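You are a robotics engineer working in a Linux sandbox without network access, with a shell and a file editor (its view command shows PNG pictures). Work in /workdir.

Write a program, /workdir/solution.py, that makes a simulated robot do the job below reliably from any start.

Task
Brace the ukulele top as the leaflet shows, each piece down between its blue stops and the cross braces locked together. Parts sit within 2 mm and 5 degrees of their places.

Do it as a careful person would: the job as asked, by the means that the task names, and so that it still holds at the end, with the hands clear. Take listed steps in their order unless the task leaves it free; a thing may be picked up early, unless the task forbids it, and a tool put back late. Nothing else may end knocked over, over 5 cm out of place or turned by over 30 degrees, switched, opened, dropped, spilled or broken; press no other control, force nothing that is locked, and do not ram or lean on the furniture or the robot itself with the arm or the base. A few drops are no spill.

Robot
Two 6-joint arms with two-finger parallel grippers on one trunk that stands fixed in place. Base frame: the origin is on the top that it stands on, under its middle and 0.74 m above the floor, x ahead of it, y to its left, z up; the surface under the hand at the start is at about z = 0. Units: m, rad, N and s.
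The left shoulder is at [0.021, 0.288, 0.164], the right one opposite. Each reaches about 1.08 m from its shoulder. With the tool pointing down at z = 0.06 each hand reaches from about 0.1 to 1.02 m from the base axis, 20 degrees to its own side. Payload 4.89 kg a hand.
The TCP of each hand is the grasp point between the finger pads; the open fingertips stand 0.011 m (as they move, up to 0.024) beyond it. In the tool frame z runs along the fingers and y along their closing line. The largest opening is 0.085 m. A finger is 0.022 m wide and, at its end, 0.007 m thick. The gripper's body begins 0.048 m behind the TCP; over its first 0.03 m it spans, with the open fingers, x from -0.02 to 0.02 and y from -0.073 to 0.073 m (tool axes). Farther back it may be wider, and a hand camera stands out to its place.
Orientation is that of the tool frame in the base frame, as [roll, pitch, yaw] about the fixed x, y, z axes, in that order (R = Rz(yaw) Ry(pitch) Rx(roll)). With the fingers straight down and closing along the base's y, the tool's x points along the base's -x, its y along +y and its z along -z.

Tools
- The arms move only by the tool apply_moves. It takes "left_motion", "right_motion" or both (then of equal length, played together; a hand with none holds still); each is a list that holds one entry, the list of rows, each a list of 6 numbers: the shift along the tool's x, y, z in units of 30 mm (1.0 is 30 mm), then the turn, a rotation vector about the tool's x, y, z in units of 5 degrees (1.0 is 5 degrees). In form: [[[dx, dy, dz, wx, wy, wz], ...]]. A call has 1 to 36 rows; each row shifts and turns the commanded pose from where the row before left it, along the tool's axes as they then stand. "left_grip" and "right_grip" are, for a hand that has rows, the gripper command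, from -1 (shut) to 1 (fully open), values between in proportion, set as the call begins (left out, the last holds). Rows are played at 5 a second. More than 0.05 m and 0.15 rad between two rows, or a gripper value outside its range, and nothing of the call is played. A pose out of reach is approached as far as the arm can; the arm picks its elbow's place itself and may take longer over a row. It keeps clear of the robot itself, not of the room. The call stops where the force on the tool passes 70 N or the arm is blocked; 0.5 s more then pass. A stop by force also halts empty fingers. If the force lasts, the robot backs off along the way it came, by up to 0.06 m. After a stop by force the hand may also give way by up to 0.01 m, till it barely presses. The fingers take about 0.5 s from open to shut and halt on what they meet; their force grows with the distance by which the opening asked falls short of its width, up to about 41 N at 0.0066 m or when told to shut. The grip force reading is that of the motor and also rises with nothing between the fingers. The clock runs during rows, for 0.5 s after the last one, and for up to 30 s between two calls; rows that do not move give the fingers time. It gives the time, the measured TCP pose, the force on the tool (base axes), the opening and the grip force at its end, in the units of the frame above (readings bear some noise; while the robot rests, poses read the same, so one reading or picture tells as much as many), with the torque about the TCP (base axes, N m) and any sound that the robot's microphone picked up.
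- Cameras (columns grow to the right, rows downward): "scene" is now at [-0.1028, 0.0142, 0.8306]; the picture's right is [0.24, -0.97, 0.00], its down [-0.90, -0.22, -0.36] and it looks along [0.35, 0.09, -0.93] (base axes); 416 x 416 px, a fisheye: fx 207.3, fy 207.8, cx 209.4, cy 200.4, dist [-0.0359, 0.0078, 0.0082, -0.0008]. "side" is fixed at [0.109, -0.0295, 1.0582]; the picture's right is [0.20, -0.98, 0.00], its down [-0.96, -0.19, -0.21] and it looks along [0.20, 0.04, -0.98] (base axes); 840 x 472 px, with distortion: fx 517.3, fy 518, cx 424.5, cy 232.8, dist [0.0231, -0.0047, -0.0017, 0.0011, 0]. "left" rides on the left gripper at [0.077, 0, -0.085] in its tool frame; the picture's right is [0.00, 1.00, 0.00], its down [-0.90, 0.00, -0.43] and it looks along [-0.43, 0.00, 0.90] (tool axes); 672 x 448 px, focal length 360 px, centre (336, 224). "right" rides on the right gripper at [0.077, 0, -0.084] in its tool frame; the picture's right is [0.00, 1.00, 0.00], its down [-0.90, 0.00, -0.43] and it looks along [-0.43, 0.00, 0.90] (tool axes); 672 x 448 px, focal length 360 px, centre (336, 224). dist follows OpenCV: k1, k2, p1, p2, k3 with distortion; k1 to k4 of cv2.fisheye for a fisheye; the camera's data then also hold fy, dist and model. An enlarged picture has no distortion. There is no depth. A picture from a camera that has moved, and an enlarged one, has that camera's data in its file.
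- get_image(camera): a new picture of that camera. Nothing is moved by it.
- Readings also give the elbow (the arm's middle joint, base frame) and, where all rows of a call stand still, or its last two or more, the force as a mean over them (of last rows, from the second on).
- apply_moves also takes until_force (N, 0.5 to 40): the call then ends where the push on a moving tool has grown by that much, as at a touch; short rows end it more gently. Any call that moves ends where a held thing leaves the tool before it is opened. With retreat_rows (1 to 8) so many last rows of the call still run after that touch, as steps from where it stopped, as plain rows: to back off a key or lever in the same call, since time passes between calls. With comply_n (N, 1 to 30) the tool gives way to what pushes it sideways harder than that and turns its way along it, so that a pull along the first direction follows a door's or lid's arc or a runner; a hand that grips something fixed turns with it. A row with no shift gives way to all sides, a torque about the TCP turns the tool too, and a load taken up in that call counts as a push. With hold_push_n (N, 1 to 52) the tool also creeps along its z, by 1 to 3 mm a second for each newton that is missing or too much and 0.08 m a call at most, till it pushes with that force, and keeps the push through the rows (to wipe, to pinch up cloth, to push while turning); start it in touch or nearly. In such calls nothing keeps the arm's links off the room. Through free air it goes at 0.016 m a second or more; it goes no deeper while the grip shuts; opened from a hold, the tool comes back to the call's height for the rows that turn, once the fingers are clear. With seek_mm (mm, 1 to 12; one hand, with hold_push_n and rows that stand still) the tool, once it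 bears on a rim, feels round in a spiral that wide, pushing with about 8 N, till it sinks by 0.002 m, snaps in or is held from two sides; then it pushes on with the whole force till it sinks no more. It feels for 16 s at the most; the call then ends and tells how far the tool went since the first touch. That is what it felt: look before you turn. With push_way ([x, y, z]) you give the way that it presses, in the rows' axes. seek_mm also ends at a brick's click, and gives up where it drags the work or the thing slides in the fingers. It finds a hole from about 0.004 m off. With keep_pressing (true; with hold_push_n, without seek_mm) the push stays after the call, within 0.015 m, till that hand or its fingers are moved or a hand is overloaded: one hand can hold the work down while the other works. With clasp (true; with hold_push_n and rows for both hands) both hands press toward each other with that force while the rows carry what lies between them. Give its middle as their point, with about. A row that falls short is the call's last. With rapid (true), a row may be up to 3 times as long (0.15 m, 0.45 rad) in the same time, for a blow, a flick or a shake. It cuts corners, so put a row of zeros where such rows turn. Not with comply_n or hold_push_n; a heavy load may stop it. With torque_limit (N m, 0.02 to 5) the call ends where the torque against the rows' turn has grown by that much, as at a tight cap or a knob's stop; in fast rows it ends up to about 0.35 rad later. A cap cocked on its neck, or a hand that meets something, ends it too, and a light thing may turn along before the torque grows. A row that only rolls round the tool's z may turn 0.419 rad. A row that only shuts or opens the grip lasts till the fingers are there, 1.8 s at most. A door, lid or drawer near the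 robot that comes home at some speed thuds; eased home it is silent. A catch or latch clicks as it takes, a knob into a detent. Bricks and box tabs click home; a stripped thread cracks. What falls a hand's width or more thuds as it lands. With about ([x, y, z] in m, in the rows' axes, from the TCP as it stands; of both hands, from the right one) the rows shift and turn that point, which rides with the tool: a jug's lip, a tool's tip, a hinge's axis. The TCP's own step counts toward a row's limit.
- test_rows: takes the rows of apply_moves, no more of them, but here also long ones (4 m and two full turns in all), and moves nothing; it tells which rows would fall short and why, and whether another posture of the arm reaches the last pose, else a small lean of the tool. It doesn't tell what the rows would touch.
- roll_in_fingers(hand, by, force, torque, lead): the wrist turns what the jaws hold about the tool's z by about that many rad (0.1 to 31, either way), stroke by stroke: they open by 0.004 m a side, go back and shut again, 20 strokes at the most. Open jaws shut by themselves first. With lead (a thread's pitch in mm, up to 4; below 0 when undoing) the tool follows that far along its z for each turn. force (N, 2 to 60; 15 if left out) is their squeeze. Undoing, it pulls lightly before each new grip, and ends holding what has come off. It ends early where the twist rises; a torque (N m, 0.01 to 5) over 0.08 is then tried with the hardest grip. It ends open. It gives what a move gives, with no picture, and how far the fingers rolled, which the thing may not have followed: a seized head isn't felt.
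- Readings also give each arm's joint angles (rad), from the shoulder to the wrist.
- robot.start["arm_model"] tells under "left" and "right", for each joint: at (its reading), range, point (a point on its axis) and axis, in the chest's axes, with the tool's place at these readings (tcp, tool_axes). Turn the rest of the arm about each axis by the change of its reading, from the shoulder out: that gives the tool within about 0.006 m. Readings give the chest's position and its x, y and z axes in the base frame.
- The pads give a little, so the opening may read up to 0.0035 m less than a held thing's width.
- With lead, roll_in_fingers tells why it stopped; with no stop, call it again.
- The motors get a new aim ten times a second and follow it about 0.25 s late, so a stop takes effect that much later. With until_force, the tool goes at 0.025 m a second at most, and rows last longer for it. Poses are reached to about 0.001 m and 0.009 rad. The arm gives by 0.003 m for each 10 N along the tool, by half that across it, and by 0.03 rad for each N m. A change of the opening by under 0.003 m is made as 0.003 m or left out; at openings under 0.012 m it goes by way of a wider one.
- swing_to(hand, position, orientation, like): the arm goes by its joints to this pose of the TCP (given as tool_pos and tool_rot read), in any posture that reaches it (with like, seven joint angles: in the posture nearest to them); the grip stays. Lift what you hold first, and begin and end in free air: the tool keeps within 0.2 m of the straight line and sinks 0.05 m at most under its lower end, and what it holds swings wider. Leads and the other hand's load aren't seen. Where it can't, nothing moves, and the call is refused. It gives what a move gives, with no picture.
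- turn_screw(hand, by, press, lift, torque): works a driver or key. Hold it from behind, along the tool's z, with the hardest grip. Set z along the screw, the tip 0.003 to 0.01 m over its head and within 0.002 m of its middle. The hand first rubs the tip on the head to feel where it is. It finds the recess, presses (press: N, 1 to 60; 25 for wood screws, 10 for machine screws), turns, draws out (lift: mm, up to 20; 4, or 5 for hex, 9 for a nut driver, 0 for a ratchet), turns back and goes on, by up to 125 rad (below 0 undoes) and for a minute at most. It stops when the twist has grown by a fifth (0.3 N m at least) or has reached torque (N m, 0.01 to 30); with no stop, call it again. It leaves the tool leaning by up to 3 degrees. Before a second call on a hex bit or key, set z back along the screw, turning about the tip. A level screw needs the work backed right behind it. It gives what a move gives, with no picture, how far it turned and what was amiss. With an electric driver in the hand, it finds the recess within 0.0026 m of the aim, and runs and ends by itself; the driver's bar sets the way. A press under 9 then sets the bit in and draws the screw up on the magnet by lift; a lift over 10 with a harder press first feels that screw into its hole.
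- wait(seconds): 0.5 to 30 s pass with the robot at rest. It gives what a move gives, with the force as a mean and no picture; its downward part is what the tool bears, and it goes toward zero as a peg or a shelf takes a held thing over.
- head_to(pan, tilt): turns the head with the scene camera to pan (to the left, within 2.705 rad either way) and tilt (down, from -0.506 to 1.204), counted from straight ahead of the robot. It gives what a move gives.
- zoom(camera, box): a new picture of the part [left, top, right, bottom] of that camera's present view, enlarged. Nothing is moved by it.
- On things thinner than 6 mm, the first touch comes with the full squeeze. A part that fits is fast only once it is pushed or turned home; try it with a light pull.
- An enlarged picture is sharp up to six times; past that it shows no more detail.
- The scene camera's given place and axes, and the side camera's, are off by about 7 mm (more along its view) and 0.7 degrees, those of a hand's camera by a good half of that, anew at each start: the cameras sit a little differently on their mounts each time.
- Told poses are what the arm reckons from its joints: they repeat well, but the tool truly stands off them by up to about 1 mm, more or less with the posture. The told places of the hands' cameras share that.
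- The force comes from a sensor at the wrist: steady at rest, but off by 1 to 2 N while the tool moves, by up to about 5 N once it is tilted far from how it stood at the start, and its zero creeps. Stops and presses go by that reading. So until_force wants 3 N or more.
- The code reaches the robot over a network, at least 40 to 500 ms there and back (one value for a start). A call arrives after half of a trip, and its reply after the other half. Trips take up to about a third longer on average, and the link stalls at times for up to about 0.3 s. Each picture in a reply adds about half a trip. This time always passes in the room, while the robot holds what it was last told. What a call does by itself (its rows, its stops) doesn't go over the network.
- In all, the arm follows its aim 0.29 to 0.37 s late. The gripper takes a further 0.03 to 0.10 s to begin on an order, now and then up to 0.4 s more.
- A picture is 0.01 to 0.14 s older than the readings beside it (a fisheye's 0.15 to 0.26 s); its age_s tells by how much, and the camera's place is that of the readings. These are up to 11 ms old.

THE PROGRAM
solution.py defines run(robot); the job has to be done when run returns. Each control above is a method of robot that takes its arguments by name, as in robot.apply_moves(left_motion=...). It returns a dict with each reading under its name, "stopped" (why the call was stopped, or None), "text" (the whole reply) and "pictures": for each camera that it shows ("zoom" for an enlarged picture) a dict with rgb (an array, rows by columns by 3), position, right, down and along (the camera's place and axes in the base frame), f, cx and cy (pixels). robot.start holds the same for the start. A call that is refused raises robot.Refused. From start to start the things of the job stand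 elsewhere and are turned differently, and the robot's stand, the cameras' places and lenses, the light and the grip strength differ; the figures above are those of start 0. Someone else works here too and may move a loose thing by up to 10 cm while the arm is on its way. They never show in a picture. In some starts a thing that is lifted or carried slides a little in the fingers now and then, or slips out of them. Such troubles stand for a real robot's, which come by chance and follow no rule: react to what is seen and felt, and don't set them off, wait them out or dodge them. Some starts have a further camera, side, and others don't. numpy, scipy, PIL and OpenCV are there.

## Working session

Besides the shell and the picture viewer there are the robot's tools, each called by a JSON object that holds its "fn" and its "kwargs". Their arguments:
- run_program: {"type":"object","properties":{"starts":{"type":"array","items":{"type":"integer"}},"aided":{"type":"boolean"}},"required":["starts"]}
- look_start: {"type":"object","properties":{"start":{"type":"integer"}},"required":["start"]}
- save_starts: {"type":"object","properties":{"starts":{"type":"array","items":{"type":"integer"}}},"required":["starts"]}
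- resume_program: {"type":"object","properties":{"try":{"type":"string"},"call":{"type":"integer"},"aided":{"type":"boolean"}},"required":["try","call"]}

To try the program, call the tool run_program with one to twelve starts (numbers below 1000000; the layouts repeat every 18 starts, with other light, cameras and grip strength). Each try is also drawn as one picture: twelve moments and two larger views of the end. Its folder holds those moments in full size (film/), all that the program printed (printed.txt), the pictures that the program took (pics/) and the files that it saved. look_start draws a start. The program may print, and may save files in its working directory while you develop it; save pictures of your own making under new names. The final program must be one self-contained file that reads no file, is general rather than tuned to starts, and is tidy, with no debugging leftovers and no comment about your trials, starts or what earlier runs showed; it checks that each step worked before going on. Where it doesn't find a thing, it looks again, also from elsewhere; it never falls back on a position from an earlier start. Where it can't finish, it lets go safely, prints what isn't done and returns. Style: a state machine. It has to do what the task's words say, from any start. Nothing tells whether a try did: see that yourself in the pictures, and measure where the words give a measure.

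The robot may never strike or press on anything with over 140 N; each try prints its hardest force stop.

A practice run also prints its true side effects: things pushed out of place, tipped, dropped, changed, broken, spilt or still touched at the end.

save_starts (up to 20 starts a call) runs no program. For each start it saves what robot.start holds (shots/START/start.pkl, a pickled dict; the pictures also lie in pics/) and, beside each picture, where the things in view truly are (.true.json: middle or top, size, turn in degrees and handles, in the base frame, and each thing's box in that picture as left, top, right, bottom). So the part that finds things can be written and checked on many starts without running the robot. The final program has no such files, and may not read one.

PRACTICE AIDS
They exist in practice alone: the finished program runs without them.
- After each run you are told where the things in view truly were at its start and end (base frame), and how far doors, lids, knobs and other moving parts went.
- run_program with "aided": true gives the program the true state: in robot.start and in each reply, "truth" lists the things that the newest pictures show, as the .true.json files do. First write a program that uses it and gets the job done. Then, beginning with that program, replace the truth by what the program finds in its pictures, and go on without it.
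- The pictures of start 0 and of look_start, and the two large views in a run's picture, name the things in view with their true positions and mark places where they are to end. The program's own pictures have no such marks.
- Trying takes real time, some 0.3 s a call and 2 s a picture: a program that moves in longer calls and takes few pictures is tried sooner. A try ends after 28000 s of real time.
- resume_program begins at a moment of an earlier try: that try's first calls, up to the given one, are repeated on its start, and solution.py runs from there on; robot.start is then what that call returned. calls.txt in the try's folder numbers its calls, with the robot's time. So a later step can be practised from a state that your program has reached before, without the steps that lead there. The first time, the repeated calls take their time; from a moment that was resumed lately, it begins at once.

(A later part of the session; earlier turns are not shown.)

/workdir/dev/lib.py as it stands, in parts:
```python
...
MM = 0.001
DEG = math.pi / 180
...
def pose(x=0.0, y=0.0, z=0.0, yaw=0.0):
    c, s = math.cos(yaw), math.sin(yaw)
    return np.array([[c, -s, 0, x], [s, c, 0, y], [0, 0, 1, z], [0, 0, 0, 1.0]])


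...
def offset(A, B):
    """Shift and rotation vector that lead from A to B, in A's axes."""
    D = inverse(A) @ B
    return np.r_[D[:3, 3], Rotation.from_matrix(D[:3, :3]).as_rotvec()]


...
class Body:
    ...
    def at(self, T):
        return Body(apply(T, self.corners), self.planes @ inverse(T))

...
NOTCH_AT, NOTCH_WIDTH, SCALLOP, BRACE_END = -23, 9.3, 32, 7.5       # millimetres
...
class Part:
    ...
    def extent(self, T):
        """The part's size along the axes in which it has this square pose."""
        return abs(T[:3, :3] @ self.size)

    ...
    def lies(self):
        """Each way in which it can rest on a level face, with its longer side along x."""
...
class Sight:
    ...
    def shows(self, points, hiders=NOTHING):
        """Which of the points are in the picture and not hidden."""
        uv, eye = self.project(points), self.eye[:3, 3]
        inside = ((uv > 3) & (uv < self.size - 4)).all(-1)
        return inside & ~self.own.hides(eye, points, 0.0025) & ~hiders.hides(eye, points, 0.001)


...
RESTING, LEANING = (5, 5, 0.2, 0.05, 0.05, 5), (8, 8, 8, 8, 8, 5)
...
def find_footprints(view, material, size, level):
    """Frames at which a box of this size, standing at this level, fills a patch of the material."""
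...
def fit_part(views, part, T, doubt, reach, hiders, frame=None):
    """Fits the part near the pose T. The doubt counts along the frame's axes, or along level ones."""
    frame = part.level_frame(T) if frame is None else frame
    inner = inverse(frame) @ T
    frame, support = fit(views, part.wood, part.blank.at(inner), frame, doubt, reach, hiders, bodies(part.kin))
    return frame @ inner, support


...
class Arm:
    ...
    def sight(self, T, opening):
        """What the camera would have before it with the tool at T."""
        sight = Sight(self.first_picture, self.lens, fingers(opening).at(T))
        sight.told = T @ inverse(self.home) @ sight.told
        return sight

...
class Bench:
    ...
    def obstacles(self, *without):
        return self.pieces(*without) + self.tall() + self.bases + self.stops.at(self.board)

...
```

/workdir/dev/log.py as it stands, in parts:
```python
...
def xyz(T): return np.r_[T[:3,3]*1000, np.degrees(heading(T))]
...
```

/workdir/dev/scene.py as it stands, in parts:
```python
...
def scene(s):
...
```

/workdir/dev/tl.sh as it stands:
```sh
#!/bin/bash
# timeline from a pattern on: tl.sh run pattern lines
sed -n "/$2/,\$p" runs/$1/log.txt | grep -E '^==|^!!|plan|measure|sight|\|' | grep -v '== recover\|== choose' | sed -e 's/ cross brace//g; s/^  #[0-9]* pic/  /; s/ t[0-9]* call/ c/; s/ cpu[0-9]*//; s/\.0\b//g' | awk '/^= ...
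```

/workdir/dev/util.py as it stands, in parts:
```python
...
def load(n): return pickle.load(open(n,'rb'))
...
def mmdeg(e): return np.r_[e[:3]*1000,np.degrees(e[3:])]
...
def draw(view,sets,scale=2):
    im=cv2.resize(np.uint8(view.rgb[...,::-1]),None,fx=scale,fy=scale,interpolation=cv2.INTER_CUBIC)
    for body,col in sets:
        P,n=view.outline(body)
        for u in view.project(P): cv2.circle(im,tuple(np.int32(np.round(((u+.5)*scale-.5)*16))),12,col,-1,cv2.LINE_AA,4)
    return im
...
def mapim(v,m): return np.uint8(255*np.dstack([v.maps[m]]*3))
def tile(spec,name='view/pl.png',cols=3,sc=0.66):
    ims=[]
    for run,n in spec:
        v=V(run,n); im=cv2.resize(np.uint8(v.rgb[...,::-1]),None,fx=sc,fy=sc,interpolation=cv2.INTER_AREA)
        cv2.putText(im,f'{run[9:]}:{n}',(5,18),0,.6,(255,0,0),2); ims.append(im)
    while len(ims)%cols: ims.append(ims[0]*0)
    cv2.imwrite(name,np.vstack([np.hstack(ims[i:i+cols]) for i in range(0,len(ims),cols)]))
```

{"fn": "run_program", "kwargs": {"starts": [117,118,119,120,121,122,123,124,125]}}

```text
start 117: the program ran to its end; ended at 476 s after 232 calls; force stops 0; side effects: none; picture: runs/030_start117/film.png
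truly, at the start (base frame, m): lower cross brace middle [0.425, -0.139, 0.008], turned 6.0 degrees; upper cross brace middle [0.375, -0.215, 0.008], turned -17.0 degrees; straight brace middle [0.628, -0.187, 0.008], turned 28.0 degrees; bridge plate middle [0.391, 0.297, 0.012], turned -75.0 degrees; ukulele neck block middle [0.29, 0.307, 0.026], turned 161.0 degrees; ukulele end block middle [0.461, 0.344, 0.029], turned -87.0 degrees; leaflet middle [0.698, 0.107, 0.133], turned -91.0 degrees; wing nut middle [0.418, -0.34, 0.009], turned -54.0 degrees; bridge plate rest middle [0.391, 0.297, 0.005], turned -75.0 degrees; wing nut middle [0.368, -0.34, 0.009], turned -66.0 degrees; wing nut middle [0.318, -0.34, 0.009], turned -78.0 degrees; wing nut middle [0.268, -0.34, 0.009], turned -90.0 degrees; drilled fretboard middle [0.528, -0.57, 0.015], turned -90.0 degrees; truss rod middle [0.465, -0.57, 0.017], turned -90.0 degrees
truly, at the end (base frame, m): lower cross brace middle [0.384, 0.05, 0.029], turned -45.0 degrees; upper cross brace middle [0.352, 0.05, 0.029], turned -135.0 degrees; straight brace middle [0.368, 0.168, 0.028], turned 0.0 degrees; bridge plate middle [0.368, -0.008, 0.023], turned 0.0 degrees; ukulele neck block middle [0.368, 0.21, 0.047], turned -180.0 degrees; ukulele end block middle [0.368, -0.076, 0.05], turned -180.0 degrees; truss rod middle [0.465, -0.57, 0.017], turned -90.0 degrees; drilled fretboard middle [0.528, -0.57, 0.015], turned -90.0 degrees; fretboard rest middle [0.503, -0.57, 0.006], turned -90.0 degrees; wing nut middle [0.418, -0.34, 0.009], turned -54.0 degrees; leaflet middle [0.447, 0.77, 0.133], turned -90.0 degrees; wing nut middle [0.368, -0.34, 0.009], turned -66.0 degrees; scrap tray middle [0.253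, 0.52, 0.015], turned -90.0 degrees; wing nut middle [0.318, -0.34, 0.009], turned -78.0 degrees; bridge plate rest middle [0.391, 0.297, 0.005], turned -75.0 degrees; wing nut middle [0.268, -0.34, 0.009], turned -90.0 degrees
The top is braced.

start 118: the program ran to its end; ended at 938 s after 409 calls; force stops 0; side effects: none; picture: runs/030_start118/film.png
truly, at the start (base frame, m): lower cross brace middle [0.32, -0.108, 0.008], turned -2.0 degrees; upper cross brace middle [0.327, -0.193, 0.008], turned -29.0 degrees; straight brace middle [0.532, -0.156, 0.008], turned 14.0 degrees; bridge plate middle [0.27, 0.36, 0.012], turned -92.0 degrees; ukulele neck block middle [0.334, 0.472, 0.026], turned -15.0 degrees; ukulele end block middle [0.364, 0.362, 0.029], turned -89.0 degrees; leaflet middle [0.622, 0.178, 0.133], turned -93.0 degrees; bridge plate rest middle [0.27, 0.36, 0.005], turned -92.0 degrees
truly, at the end (base frame, m): lower cross brace middle [0.334, 0.099, 0.029], turned -45.0 degrees; upper cross brace middle [0.302, 0.099, 0.029], turned -135.0 degrees; straight brace middle [0.318, 0.218, 0.028], turned 0.0 degrees; bridge plate middle [0.318, 0.042, 0.023], turned 180.0 degrees; ukulele neck block middle [0.318, 0.26, 0.047], turned 0.0 degrees; ukulele end block middle [0.318, -0.026, 0.05], turned 180.0 degrees; truss rod middle [0.415, -0.52, 0.017], turned -90.0 degrees; drilled fretboard middle [0.478, -0.52, 0.015], turned -90.0 degrees; fretboard rest middle [0.453, -0.52, 0.006], turned -90.0 degrees; leaflet middle [0.642, -0.68, 0.133], turned -90.0 degrees; wing nut middle [0.368, -0.29, 0.009], turned -54.0 degrees; bridge plate rest middle [0.27, 0.36, 0.005], turned -92.0 degrees; leaflet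 middle [0.397, 0.82, 0.133], turned -90.0 degrees; wing nut middle [0.318, -0.29, 0.009], turned -66.0 degrees; scrap tray middle [0.203, 0.57, 0.015], turned -90.0 degrees; wing nut middle [0.268, -0.29, 0.009], turned -78.0 degrees
upper cross brace, seat: stopped in row 6 (right hand): the held thing left the tool; the commanded pose is now the measured one
end block, seat: stopped in row 7 (left hand): the held thing left the tool; the commanded pose is now the measured one
end block, hand_over: the fingers did not shut on it
The top is braced.

start 119: the program ran to its end; ended at 652 s after 298 calls; force stops 0; side effects: none; picture: runs/030_start119/film.png
truly, at the start (base frame, m): lower cross brace middle [0.404, -0.127, 0.008], turned -3.0 degrees; upper cross brace middle [0.357, -0.214, 0.008], turned 11.0 degrees; straight brace middle [0.526, -0.211, 0.008], turned 136.0 degrees; bridge plate middle [0.33, 0.309, 0.012], turned -61.0 degrees; ukulele neck block middle [0.519, 0.31, 0.026], turned -82.0 degrees; ukulele end block middle [0.451, 0.319, 0.029], turned -84.0 degrees; leaflet middle [0.692, 0.07, 0.133], turned -90.0 degrees; wing nut middle [0.418, -0.34, 0.009], turned -54.0 degrees; wing nut middle [0.368, -0.34, 0.009], turned -66.0 degrees; wing nut middle [0.318, -0.34, 0.009], turned -78.0 degrees; wing nut middle [0.268, -0.34, 0.009], turned -90.0 degrees; bridge plate rest middle [0.33, 0.309, 0.005], turned -61.0 degrees
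truly, at the end (base frame, m): lower cross brace middle [0.385, 0.05, 0.029], turned -45.0 degrees; upper cross brace middle [0.352, 0.05, 0.029], turned -135.0 degrees; straight brace middle [0.368, 0.168, 0.028], turned 180.0 degrees; bridge plate middle [0.368, -0.008, 0.023], turned 0.0 degrees; ukulele neck block middle [0.368, 0.21, 0.047], turned 0.0 degrees; ukulele end block middle [0.368, -0.076, 0.05], turned 0.0 degrees; truss rod middle [0.465, -0.57, 0.017], turned -90.0 degrees; drilled fretboard middle [0.528, -0.57, 0.015], turned -90.0 degrees; fretboard rest middle [0.503, -0.57, 0.006], turned -90.0 degrees; leaflet middle [0.447, 0.77, 0.133], turned -90.0 degrees; wing nut middle [0.418, -0.34, 0.009], turned -54.0 degrees; wing nut middle [0.368, -0.34, 0.009], turned -66.0 degrees; scrap tray middle [0.253, 0.52, 0.015], turned -90.0 degrees; wing nut middle [0.318, -0.34, 0.009], turned -78.0 degrees; bridge plate rest middle [0.33, 0.309, 0.005], turned -61.0 degrees; wing nut middle [0.268, -0.34, 0.009], turned -90.0 degrees
upper cross brace, pick: it does not sit right in the fingers
upper cross brace, set_aside: stopped in row 13 (left hand): the held thing left the tool; the commanded pose is now the measured one
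upper cross brace, study: it is not where it was seen
upper cross brace, study: it is not where it was seen
The top is braced.

start 120: the program ran to its end; ended at 628 s after 255 calls; force stops 0; side effects: none; picture: runs/030_start120/film.png
truly, at the start (base frame, m): lower cross brace middle [0.347, -0.143, 0.008], turned -180.0 degrees; upper cross brace middle [0.273, -0.198, 0.008], turned 1.0 degrees; straight brace middle [0.587, -0.241, 0.008], turned 56.0 degrees; bridge plate middle [0.343, 0.333, 0.012], turned -79.0 degrees; ukulele neck block middle [0.35, 0.425, 0.026], turned -47.0 degrees; ukulele end block middle [0.469, 0.291, 0.029], turned -70.0 degrees; leaflet middle [0.663, 0.115, 0.133], turned -87.0 degrees; bridge plate rest middle [0.343, 0.333, 0.005], turned -79.0 degrees; wing nut middle [0.418, -0.34, 0.009], turned -54.0 degrees; wing nut middle [0.368, -0.34, 0.009], turned -66.0 degrees; wing nut middle [0.318, -0.34, 0.009], turned -78.0 degrees
truly, at the end (base frame, m): lower cross brace middle [0.384, 0.05, 0.029], turned -45.0 degrees; upper cross brace middle [0.351, 0.05, 0.029], turned -135.0 degrees; straight brace middle [0.368, 0.168, 0.028], turned 0.0 degrees; bridge plate middle [0.368, -0.008, 0.023], turned 180.0 degrees; ukulele neck block middle [0.368, 0.21, 0.047], turned 0.0 degrees; ukulele end block middle [0.368, -0.076, 0.05], turned 0.0 degrees; truss rod middle [0.465, -0.57, 0.017], turned -90.0 degrees; drilled fretboard middle [0.528, -0.57, 0.015], turned -90.0 degrees; fretboard rest middle [0.503, -0.57, 0.006], turned -90.0 degrees; wing nut middle [0.418, -0.34, 0.009], turned -54.0 degrees; leaflet middle [0.447, 0.77, 0.133], turned -90.0 degrees; wing nut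 middle [0.368, -0.34, 0.009], turned -66.0 degrees; scrap tray middle [0.253, 0.52, 0.015], turned -90.0 degrees; wing nut middle [0.318, -0.34, 0.009], turned -78.0 degrees; bridge plate rest middle [0.343, 0.333, 0.005], turned -79.0 degrees; leaflet middle [0.692, -0.73, 0.133], turned -90.0 degrees
The top is braced.

start 121: the program ran to its end; ended at 587 s after 235 calls; force stops 0; side effects: none; picture: runs/030_start121/film.png
truly, at the start (base frame, m): lower cross brace middle [0.36, -0.138, 0.008], turned -5.0 degrees; upper cross brace middle [0.326, -0.223, 0.008], turned 15.0 degrees; straight brace middle [0.529, -0.246, 0.008], turned 145.0 degrees; bridge plate middle [0.333, 0.333, 0.012], turned -122.0 degrees; ukulele neck block middle [0.497, 0.319, 0.026], turned 141.0 degrees; ukulele end block middle [0.438, 0.329, 0.029], turned -96.0 degrees; leaflet middle [0.661, 0.1, 0.133], turned -94.0 degrees; wing nut middle [0.418, -0.34, 0.009], turned -54.0 degrees; wing nut middle [0.368, -0.34, 0.009], turned -66.0 degrees; bridge plate rest middle [0.333, 0.333, 0.005], turned -122.0 degrees; wing nut middle [0.318, -0.34, 0.009], turned -78.0 degrees; wing nut middle [0.268, -0.34, 0.009], turned -90.0 degrees; drilled fretboard middle [0.528, -0.57, 0.015], turned -90.0 degrees; truss rod middle [0.465, -0.57, 0.017], turned -90.0 degrees; fretboard rest middle [0.503, -0.57, 0.006], turned -90.0 degrees
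truly, at the end (base frame, m): lower cross brace middle [0.384, 0.05, 0.029], turned -45.0 degrees; upper cross brace middle [0.352, 0.05, 0.029], turned -135.0 degrees; straight brace middle [0.368, 0.168, 0.028], turned 180.0 degrees; bridge plate middle [0.368, -0.008, 0.023], turned -180.0 degrees; ukulele neck block middle [0.368, 0.21, 0.047], turned 180.0 degrees; ukulele end block middle [0.368, -0.076, 0.05], turned -180.0 degrees; truss rod middle [0.465, -0.57, 0.017], turned -90.0 degrees; drilled fretboard middle [0.528, -0.57, 0.015], turned -90.0 degrees; fretboard rest middle [0.503, -0.57, 0.006], turned -90.0 degrees; wing nut middle [0.418, -0.34, 0.009], turned -54.0 degrees; leaflet middle [0.447, 0.77, 0.133], turned -90.0 degrees; wing nut middle [0.368, -0.34, 0.009], turned -66.0 degrees; scrap tray middle [0.253, 0.52, 0.015], turned -90.0 degrees; wing nut middle [0.318, -0.34, 0.009], turned -78.0 degrees; bridge plate rest middle [0.333, 0.333, 0.005], turned -122.0 degrees; wing nut middle [0.268, -0.34, 0.009], turned -90.0 degrees
The top is braced.

start 122: the program ran to its end; ended at 513 s after 236 calls; force stops 0; side effects: none; picture: runs/030_start122/film.png
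truly, at the start (base frame, m): lower cross brace middle [0.339, -0.13, 0.008], turned -4.0 degrees; upper cross brace middle [0.265, -0.208, 0.008], turned 0.0 degrees; straight brace middle [0.559, -0.208, 0.008], turned -91.0 degrees; bridge plate middle [0.39, 0.325, 0.012], turned -87.0 degrees; ukulele neck block middle [0.289, 0.296, 0.026], turned -135.0 degrees; ukulele end block middle [0.48, 0.304, 0.029], turned -59.0 degrees; leaflet middle [0.679, 0.161, 0.133], turned -85.0 degrees; wing nut middle [0.418, -0.34, 0.009], turned -54.0 degrees; wing nut middle [0.368, -0.34, 0.009], turned -66.0 degrees; bridge plate rest middle [0.39, 0.325, 0.005], turned -87.0 degrees; wing nut middle [0.318, -0.34, 0.009], turned -78.0 degrees; drilled fretboard middle [0.528, -0.57, 0.015], turned -90.0 degrees; wing nut middle [0.268, -0.34, 0.009], turned -90.0 degrees; fretboard rest middle [0.503, -0.57, 0.006], turned -90.0 degrees; truss rod middle [0.465, -0.57, 0.017], turned -90.0 degrees
truly, at the end (base frame, m): lower cross brace middle [0.384, 0.05, 0.029], turned -45.0 degrees; upper cross brace middle [0.351, 0.049, 0.029], turned -135.0 degrees; straight brace middle [0.368, 0.168, 0.028], turned -180.0 degrees; bridge plate middle [0.368, -0.008, 0.023], turned 180.0 degrees; ukulele neck block middle [0.368, 0.21, 0.047], turned -180.0 degrees; ukulele end block middle [0.368, -0.076, 0.05], turned 0.0 degrees; truss rod middle [0.465, -0.57, 0.017], turned -90.0 degrees; drilled fretboard middle [0.528, -0.57, 0.015], turned -90.0 degrees; fretboard rest middle [0.503, -0.57, 0.006], turned -90.0 degrees; leaflet middle [0.447, 0.77, 0.133], turned -90.0 degrees; wing nut middle [0.418, -0.34, 0.009], turned -54.0 degrees; wing nut middle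 [0.368, -0.34, 0.009], turned -66.0 degrees; bridge plate rest middle [0.39, 0.325, 0.005], turned -87.0 degrees; scrap tray middle [0.253, 0.52, 0.015], turned -90.0 degrees; wing nut middle [0.318, -0.34, 0.009], turned -78.0 degrees; wing nut middle [0.268, -0.34, 0.009], turned -90.0 degrees
The top is braced.

start 123: the program ran to its end; ended at 633 s after 271 calls; force stops 0; side effects: none; picture: runs/030_start123/film.png
truly, at the start (base frame, m): lower cross brace middle [0.147, -0.142, 0.008], turned 4.0 degrees; upper cross brace middle [0.281, -0.188, 0.008], turned 6.0 degrees; straight brace middle [0.455, -0.223, 0.008], turned -65.0 degrees; bridge plate middle [0.214, 0.324, 0.012], turned -111.0 degrees; ukulele neck block middle [0.499, 0.348, 0.026], turned 171.0 degrees; ukulele end block middle [0.411, 0.323, 0.029], turned -115.0 degrees; leaflet middle [0.633, 0.01, 0.133], turned -86.0 degrees; wing nut middle [0.368, -0.34, 0.009], turned -54.0 degrees; drilled fretboard middle [0.478, -0.57, 0.015], turned -90.0 degrees; wing nut middle [0.318, -0.34, 0.009], turned -66.0 degrees; fretboard rest middle [0.453, -0.57, 0.006], turned -90.0 degrees
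truly, at the end (base frame, m): lower cross brace middle [0.334, 0.05, 0.029], turned -45.0 degrees; upper cross brace middle [0.301, 0.05, 0.029], turned -135.0 degrees; straight brace middle [0.318, 0.168, 0.028], turned 0.0 degrees; bridge plate middle [0.318, -0.008, 0.023], turned 180.0 degrees; ukulele neck block middle [0.318, 0.21, 0.047], turned -180.0 degrees; ukulele end block middle [0.318, -0.076, 0.05], turned -180.0 degrees; drilled fretboard middle [0.478, -0.57, 0.015], turned -90.0 degrees; truss rod middle [0.415, -0.57, 0.017], turned -90.0 degrees; fretboard rest middle [0.453, -0.57, 0.006], turned -90.0 degrees; leaflet middle [0.397, 0.77, 0.133], turned -90.0 degrees; wing nut middle [0.368, -0.34, 0.009], turned -54.0 degrees; leaflet middle [0.642, -0.73, 0.133], turned -90.0 degrees; wing nut middle [0.318, -0.34, 0.009], turned -66.0 degrees; wing nut middle [0.268, -0.34, 0.009], turned -78.0 degrees; wing nut middle [0.218, -0.34, 0.009], turned -90.0 degrees
bridge plate, seat: stopped in row 12 (left hand): the held thing left the tool; the commanded pose is now the measured one
The top is braced.

start 124: the program ran to its end; ended at 649 s after 278 calls; force stops 0; side effects: none; picture: runs/030_start124/film.png
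truly, at the start (base frame, m): lower cross brace middle [0.283, -0.15, 0.008], turned 3.0 degrees; upper cross brace middle [0.264, -0.211, 0.008], turned 15.0 degrees; straight brace middle [0.489, -0.245, 0.008], turned 85.0 degrees; bridge plate middle [0.375, 0.332, 0.012], turned -68.0 degrees; ukulele neck block middle [0.295, 0.295, 0.026], turned 119.0 degrees; ukulele end block middle [0.497, 0.33, 0.029], turned -107.0 degrees; leaflet middle [0.666, 0.023, 0.133], turned -93.0 degrees; wing nut middle [0.418, -0.34, 0.009], turned -54.0 degrees; wing nut middle [0.368, -0.34, 0.009], turned -66.0 degrees; drilled fretboard middle [0.528, -0.57, 0.015], turned -90.0 degrees; bridge plate rest middle [0.375, 0.332, 0.005], turned -68.0 degrees; fretboard rest middle [0.503, -0.57, 0.006], turned -90.0 degrees; wing nut middle [0.318, -0.34, 0.009], turned -78.0 degrees; truss rod middle [0.465, -0.57, 0.017], turned -90.0 degrees; wing nut middle [0.268, -0.34, 0.009], turned -90.0 degrees
truly, at the end (base frame, m): lower cross brace middle [0.384, 0.049, 0.029], turned -45.0 degrees; upper cross brace middle [0.351, 0.049, 0.029], turned -135.0 degrees; straight brace middle [0.368, 0.168, 0.028], turned 0.0 degrees; bridge plate middle [0.368, -0.008, 0.023], turned -180.0 degrees; ukulele neck block middle [0.368, 0.21, 0.047], turned -180.0 degrees; ukulele end block middle [0.368, -0.076, 0.05], turned -180.0 degrees; truss rod middle [0.465, -0.57, 0.017], turned -90.0 degrees; drilled fretboard middle [0.528, -0.57, 0.015], turned -90.0 degrees; fretboard rest middle [0.503, -0.57, 0.006], turned -90.0 degrees; leaflet middle [0.447, 0.77, 0.133], turned -90.0 degrees; wing nut middle [0.418, -0.34, 0.009], turned -54.0 degrees; wing nut middle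 [0.368, -0.34, 0.009], turned -66.0 degrees; bridge plate rest middle [0.375, 0.332, 0.005], turned -68.0 degrees; scrap tray middle [0.253, 0.52, 0.015], turned -90.0 degrees; wing nut middle [0.318, -0.34, 0.009], turned -78.0 degrees; wing nut middle [0.268, -0.34, 0.009], turned -90.0 degrees
upper cross brace, seat: stopped in row 14 (left hand): the held thing left the tool; the commanded pose is now the measured one
neck block, seat: it does not sit right in the fingers
The top is braced.

start 125: the program ran to its end; ended at 580 s after 254 calls; force stops 0; side effects: none; picture: runs/030_start125/film.png
truly, at the start (base frame, m): lower cross brace middle [0.379, -0.131, 0.008], turned -1.0 degrees; upper cross brace middle [0.321, -0.242, 0.008], turned -141.0 degrees; straight brace middle [0.508, -0.232, 0.008], turned 60.0 degrees; bridge plate middle [0.305, 0.341, 0.012], turned -108.0 degrees; ukulele neck block middle [0.2, 0.273, 0.026], turned -113.0 degrees; ukulele end block middle [0.417, 0.365, 0.029], turned -75.0 degrees; leaflet middle [0.663, 0.13, 0.133], turned -99.0 degrees; wing nut middle [0.418, -0.34, 0.009], turned -54.0 degrees; bridge plate rest middle [0.305, 0.341, 0.005], turned -108.0 degrees; wing nut middle [0.368, -0.34, 0.009], turned -66.0 degrees; wing nut middle [0.318, -0.34, 0.009], turned -78.0 degrees; wing nut middle [0.268, -0.34, 0.009], turned -90.0 degrees
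truly, at the end (base frame, m): lower cross brace middle [0.385, 0.049, 0.029], turned -45.0 degrees; upper cross brace middle [0.352, 0.049, 0.029], turned -135.0 degrees; straight brace middle [0.368, 0.168, 0.028], turned 0.0 degrees; bridge plate middle [0.368, -0.008, 0.023], turned -180.0 degrees; ukulele neck block middle [0.368, 0.21, 0.047], turned -180.0 degrees; ukulele end block middle [0.368, -0.076, 0.05], turned -180.0 degrees; truss rod middle [0.465, -0.57, 0.017], turned -90.0 degrees; drilled fretboard middle [0.528, -0.57, 0.015], turned -90.0 degrees; fretboard rest middle [0.503, -0.57, 0.006], turned -90.0 degrees; wing nut middle [0.418, -0.34, 0.009], turned -54.0 degrees; leaflet middle [0.447, 0.77, 0.133], turned -90.0 degrees; wing nut middle [0.368, -0.34, 0.009], turned -66.0 degrees; scrap tray middle [0.253, 0.52, 0.015], turned -90.0 degrees; wing nut middle [0.318, -0.34, 0.009], turned -78.0 degrees; bridge plate rest middle [0.305, 0.341, 0.005], turned -108.0 degrees; wing nut middle [0.268, -0.34, 0.009], turned -90.0 degrees
The top is braced.
```

```bash
cd /workdir; grep 'FORCE ' runs/030*/log.txt; grep -B14 -A1 'SETBACK upper cross brace pick' runs/030_start119/log.txt | cut -c1-170; bash dev/tl.sh 030_start119 'SETBACK upper cross brace pick' 14 260; echo; grep -B14 'SETBACK end block hand_over' runs/030_start118/log.txt | cut -c1-150; grep -B7 'SETBACK neck block seat' runs/030_start124/log.txt | cut -c1-150
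```

```text
   notch upper cross brace [355.8 -213.4 -0.1 11.2]^0 1.00
   notch upper cross brace [355.8 -213.4 -0.1 11.2]^0 1.00
== decide upper cross brace t225 call100 cpu29
   plan (3.78 left [18.0 0.0 27.0 0.0]^180 8.00 left [18.0 0.0 27.0 0.0]^180 None [16.3 -16.3 0.0 -45.0]^0)
== pick upper cross brace t225 call100 cpu30
  #102 t232 r [450.0 -500.0 361.0 179.8] e[0.0 0.0 -1.0 -0.0 -0.1 0.2] F[-0.1 0.9 -0.2] M[-1.3 0.0 -0.1] w16.1 g0 
  #104 t240 l [373.3 -210.4 116.7 11.3] e[-0.3 0.5 0.2 -0.2 0.1 -0.1] F[-0.5 -0.5 0.5] M[0.9 -0.4 0.3] w20.0 g0 
  #105 pic v026 left
    fit spruce [0.4 -0.6 0.1 -0.0 0.0 0.2] 1.00
  #106 t242 l [373.7 -209.5 69.9 11.3] e[-0.1 -0.9 0.0 -0.0 0.0 0.0] F[-0.5 -0.1 1.0] M[0.4 -0.5 0.0] w20.0 g0 
  #107 t245 l [373.6 -210.5 26.7 11.3] e[-0.4 0.1 0.2 -0.0 0.0 0.0] F[-0.3 -0.1 0.8] M[0.4 -0.3 0.1] w20.0 g0 
  #108 t247 l [373.6 -210.5 26.7 11.3] e[0.0 0.0 0.0 0.0 0.0 0.0] F[-0.1 0.0 0.5] M[0.2 0.0 0.1] w7.9 g31 
  #109 pic v027 left
    fit spruce [-3.5 0.1 0.0 -0.0 -0.0 -0.0] 0.29
!! SETBACK upper cross brace pick it does not sit right in the fingers
== recover upper cross brace t247 call109 cpu30
 ; SETBACK upper pick it does not sit right in the fingers
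set_aside upper c109 ; SETBACK upper set_aside stopped in row 13 (left hand): the held thing left the tool; the commanded pose is now the
search upper c112 ; sight upper [496.5 -510.8 -0 90.7]^0
study upper c117 ; measure upper ([496.3 -509 0.1 90.4]^0 0.37) ; SETBACK upper study it is not where it was seen
search upper c123 ; sight upper None
search upper c126 ; sight upper [260 -506.1 16 89.4]^180
study upper c129 ; measure upper ([245.6 -498.3 4 89]^90 0.38) ; SETBACK upper study it is not where it was seen
search upper c135
search upper c135
search upper c135 ; sight upper None
search upper c140 ; sight upper None
search upper c143 ; sight upper None
search upper c146 ; sight upper [359.9 -178.5 -0 36.6]^0
study upper c151 ; measure upper ([360 -179 -0 36.6]^0 0.99)

  #261 t585 l [438.5 378.4 105.7 -90.5] e[0.9 0.3 -0.1 -0.1 0.0 0.1] F[-0.7 -0.1 0.1] M[0.1 -1.0 0.0] w26.1 g0 
  #262 t588 l [439.0 380.5 54.5 -90.4] e[-1.2 -0.1 -0.9 -0.1 0.0 0.0] F[-0.8 -0.2 0.1] M[0.3 -1.2 0.0] w26.1 g0 
  #263 t590 l [439.0 380.5 54.4 -90.4] e[0.0 -0.0 0.1 0.0 0.0 0.0] F[-1.0 -0.1 0.1] M[-0.1 -1.3 0.1] w14.0 g31 
  #264 pic v061 left
    fit mahogany [-0.6 -0.1 0.5 0.0 0.1 0.0] 1.00
== hand_over end block t590 call264 cpu103
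  #266 t597 l [346.5 221.9 126.2 10.2] e[-1.0 0.2 1.0 -0.3 0.2 0.2] F[-0.8 0.3 -0.7] M[-0.6 -0.6 1.0] w14.0 g32 
  #268 t603 r [310.9 118.2 188.3 -179.9] e[0.5 -0.4 0.2 0.0 0.0 -0.1] F[-0.4 -0.8 0.3] M[0.3 -0.2 -0.5] w64.4 g0 
  #269 pic v062 right
    fit mahogany [-1.4 -0.2 0.8 0.6 2.8 2.9] 0.12
  #270 t605 r [312.9 152.4 154.1 -176.9] e[0.2 0.0 0.1 -0.1 0.0 -0.2] F[-0.6 -0.5 -0.5] M[0.7 -0.3 -0.7] w64.4 g0 
  #271 t608 r [313.5 179.1 127.1 -177.4] e[-0.3 -0.0 -3.1 0.0 -0.2 0.2] F[-0.6 -0.9 0.3] M[-0.2 -0.5 -0.6] w64.4 g0 row 11 (right hand): the force on 
  #272 t610 r [313.3 176.4 129.7 -177.4] e[0.2 -0.1 -0.1 -0.1 -0.0 0.0] F[-0.2 -0.5 0.2] M[-0.2 0.3 -0.1] w64.4 g0 
  #273 t612 r [313.3 175.5 130.0 -177.4] e[0.0 -0.4 -0.8 0.2 0.0 0.0] F[-0.1 -3.3 1.8] M[-1.4 0.1 0.0] w41.7 g1 
!! SETBACK end block hand_over the fingers did not shut on it
  #236 t560 l [295.5 294.0 52.6 120.0] e[0.0 -0.0 -0.1 0.0 -0.1 0.0] F[-0.2 -0.2 0.1] M[0.4 -0.9 0.0] w28.0 g39 
  #237 pic v054 left
    fit mahogany [-0.9 -0.3 0.5 -0.0 0.0 -0.0] 1.00
== seat neck block t560 call237 cpu47
  #239 t565 l [366.3 210.1 99.4 -179.9] e[0.3 -0.1 0.1 0.1 0.0 0.3] F[-0.9 0.5 -0.3] M[-0.9 -1.3 -0.2] w28.0 g39 
  #240 pic v055 left
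    fit mahogany [0.3 0.0 9.7 0.2 1.4 -0.3] 0.38
!! SETBACK neck block seat it does not sit right in the fingers
```

```bash
cd /workdir; cat > dev/last.py <<'E'
from util import *
tile([('030_start119',n) for n in (27,28,29,31,32,33)]+[('030_start118',62),('030_start124',55),('030_start119',37)],cols=3,sc=0.66)
E
python3 dev/last.py;  grep -A3 '== set_aside upper' runs/030_start119/log.txt | cut -c1-150; grep -A3 '== search upper' runs/030_start119/log.txt | grep ' t[0-9]* [lr] \|pic' | cut -c1-70
```

```text
== set_aside upper cross brace t247 call109 cpu30
  #111 t252 l [373.5 -142.4 105.3 52.7] e[-97.5 518.9 -48.6 0.2 -0.3 -41.4] F[-0.2 -0.2 0.0] M[0.5 0.1 -0.3] w0.0 g25 row 13 (left hand): the held thi
!! SETBACK upper cross brace set_aside stopped in row 13 (left hand): the held thing left the tool; the commanded pose is now the
== recover upper cross brace t252 call111 cpu32
  #114 t262 l [449.2 500.2 358.2 -180.0] e[0.8 0.2 1.8 0.1 -0.1 -0.0] 
  #116 t265 r [333.1 -141.4 360.2 179.8] e[0.3 0.6 -0.2 -0.0 -0.1 0.2]
  #117 pic v028 right
  #125 t290 r [456.9 -509.6 358.7 179.9] e[-0.4 1.2 1.3 0.0 -0.3 0.1] 
  #126 pic v031 right
  #128 t296 r [496.7 -470.7 360.2 89.8] e[0.1 0.2 -0.2 0.2 -0.1 0.2] F
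  #129 pic v032 right
  #137 t320 r [449.4 -499.7 360.4 -179.9] e[0.6 0.3 -0.4 0.2 -0.0 -0.1
  #139 t324 l [360.0 260.2 360.1 -89.8] e[-0.2 0.0 -0.1 0.2 0.2 -0.2] 
  #140 pic v035 left
  #142 t328 l [359.6 29.8 359.6 -90.3] e[0.2 0.4 0.4 -0.3 -0.2 0.3] F[
  #143 pic v036 left
  #145 t336 l [359.8 -9.8 359.2 90.1] e[0.2 -0.2 0.8 -0.1 0.1 -0.1] F[
  #146 pic v037 left
  #148 t343 l [449.9 499.9 358.7 179.8] e[0.1 -0.1 1.3 0.0 0.0 0.2] F[
  #150 t348 r [360.3 -200.3 360.7 90.0] e[-0.3 0.3 -0.7 -0.1 0.3 -0.0]
  #151 pic v038 right
```

View /workdir/view/pl.png

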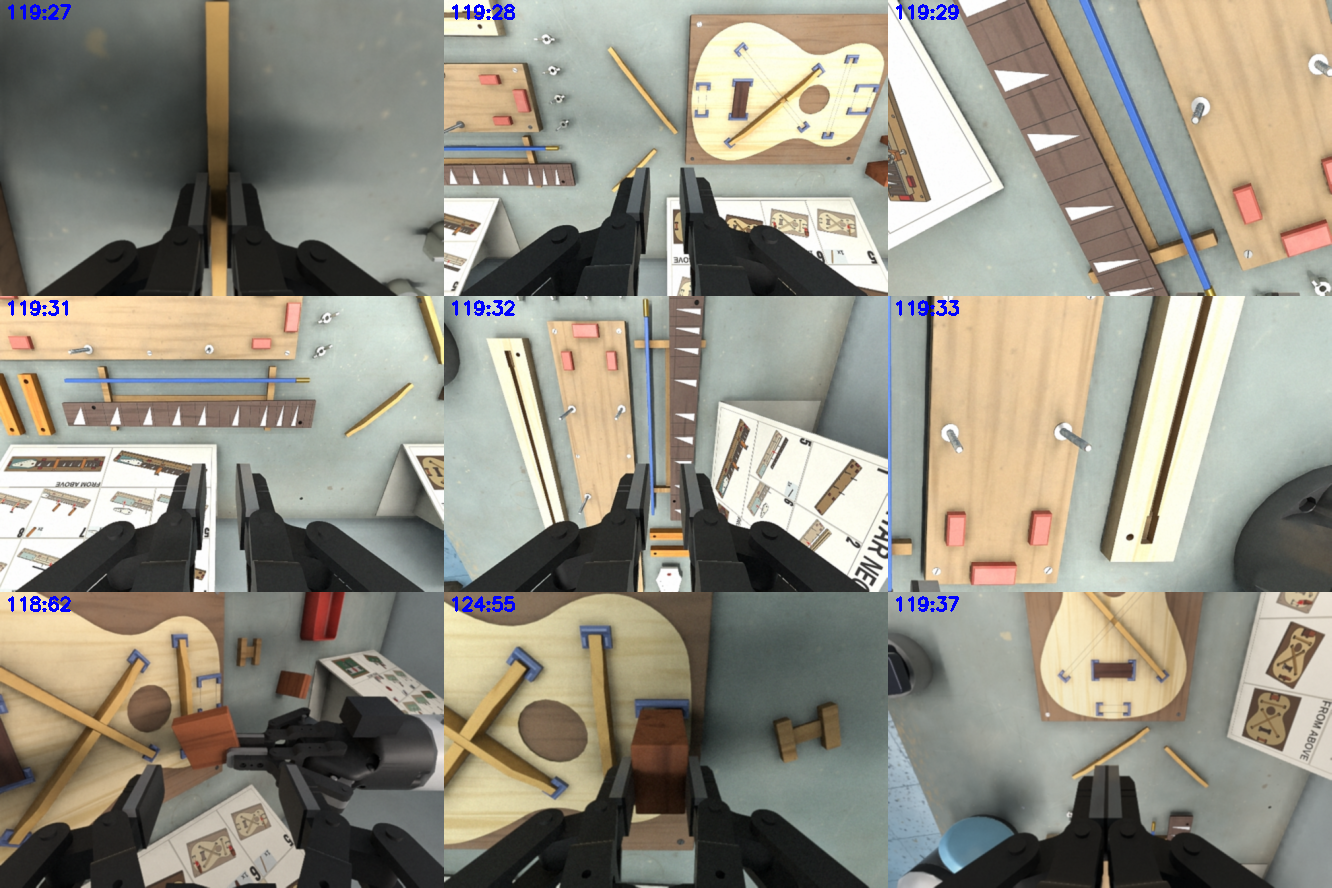

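```bash
cd /workdir; cat > dev/t18.py <<'E'
from scene import *
import lib,glob
job=scene(11); b=job.bench; p=b.parts[2]
v=V('030_start119',27); print(mmdeg(offset(pose(),v.lens.mount)))
for r in sorted(glob.glob('runs/0[23][0-9]_start*')):
    fs=sorted(glob.glob(r+'/v*.pkl'))
    if not fs or not r[5:8] in('026','030'): continue
    L=load(fs[-1])['lens']; out=r
    for a in job.arms:
        a.lens.mount=L[a.name][0]; s=a.sight(pose(),0.008)
        xs=np.arange(60,110)*MM; out+=f' {a.name} {xs[s.shows(np.c_[xs,0*xs,0*xs+0.0195])].max()*1000:.0f}'
    print(out)
v=V('030_start119',28); b.board=v.board
for q in b.parts[:2]: q.at=b.board@q.place; q.done=True
p.at=None
for lie in p.lies():
    size=p.extent(lie); size[2]=BRACE_END*MM
    for fr in find_footprints(v,'spruce',size,0.0):
        T,s=fit_part([v],p,fr@lie,RESTING,0.004,b.obstacles()); print(lie[2,1:3],xyz(fr).round(),round(s,2))
cv2.imwrite('view/pl.png',np.hstack([draw(v,[(p.blank.at(pose(.36,-.179,0,36.6*DEG)),(0,0,255))],1),mapim(v,'spruce')]))
E
python3 dev/t18.py
```

```text
[ 1.63  1.33 11.57 -0.46 -0.02 -0.03]
runs/026_start108 right 88 left 81
runs/026_start109 right 89 left 92
runs/026_start110 right 91 left 85
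runs/026_start111 right 91 left 88
runs/026_start112 right 82 left 95
runs/026_start113 right 92 left 83
runs/026_start114 right 88 left 89
runs/026_start115 right 93 left 86
runs/026_start116 right 92 left 88
runs/030_start117 right 91 left 89
runs/030_start118 right 88 left 86
runs/030_start119 right 83 left 80
runs/030_start120 right 83 left 91
runs/030_start121 right 91 left 85
runs/030_start122 right 87 left 88
runs/030_start123 right 89 left 86
runs/030_start124 right 85 left 85
runs/030_start125 right 91 left 96
[0. 1.] [ 363. -178.    0.   37.] 0.49
[0. 1.] [392.  63.   0. 135.] 0.0
[0. 1.] [ 499. -505.    0.   93.] 0.88
[1. 0.] [ 361. -177.    0.   37.] 0.15
[1. 0.] [392.  62.   0. 134.] 0.0
[1. 0.] [ 498. -504.    0.   91.] 0.23
[ 0. -1.] [ 363. -178.    0.   37.] 0.31
[ 0. -1.] [392.  63.   0. 135.] 0.0
[ 0. -1.] [ 499. -505.    0.   93.] 0.92
[-1.  0.] [ 361. -177.    0.   37.] 0.19
[-1.  0.] [392.  62.   0. 134.] 0.52
[-1.  0.] [ 498. -504.    0.   91.] 0.75
```

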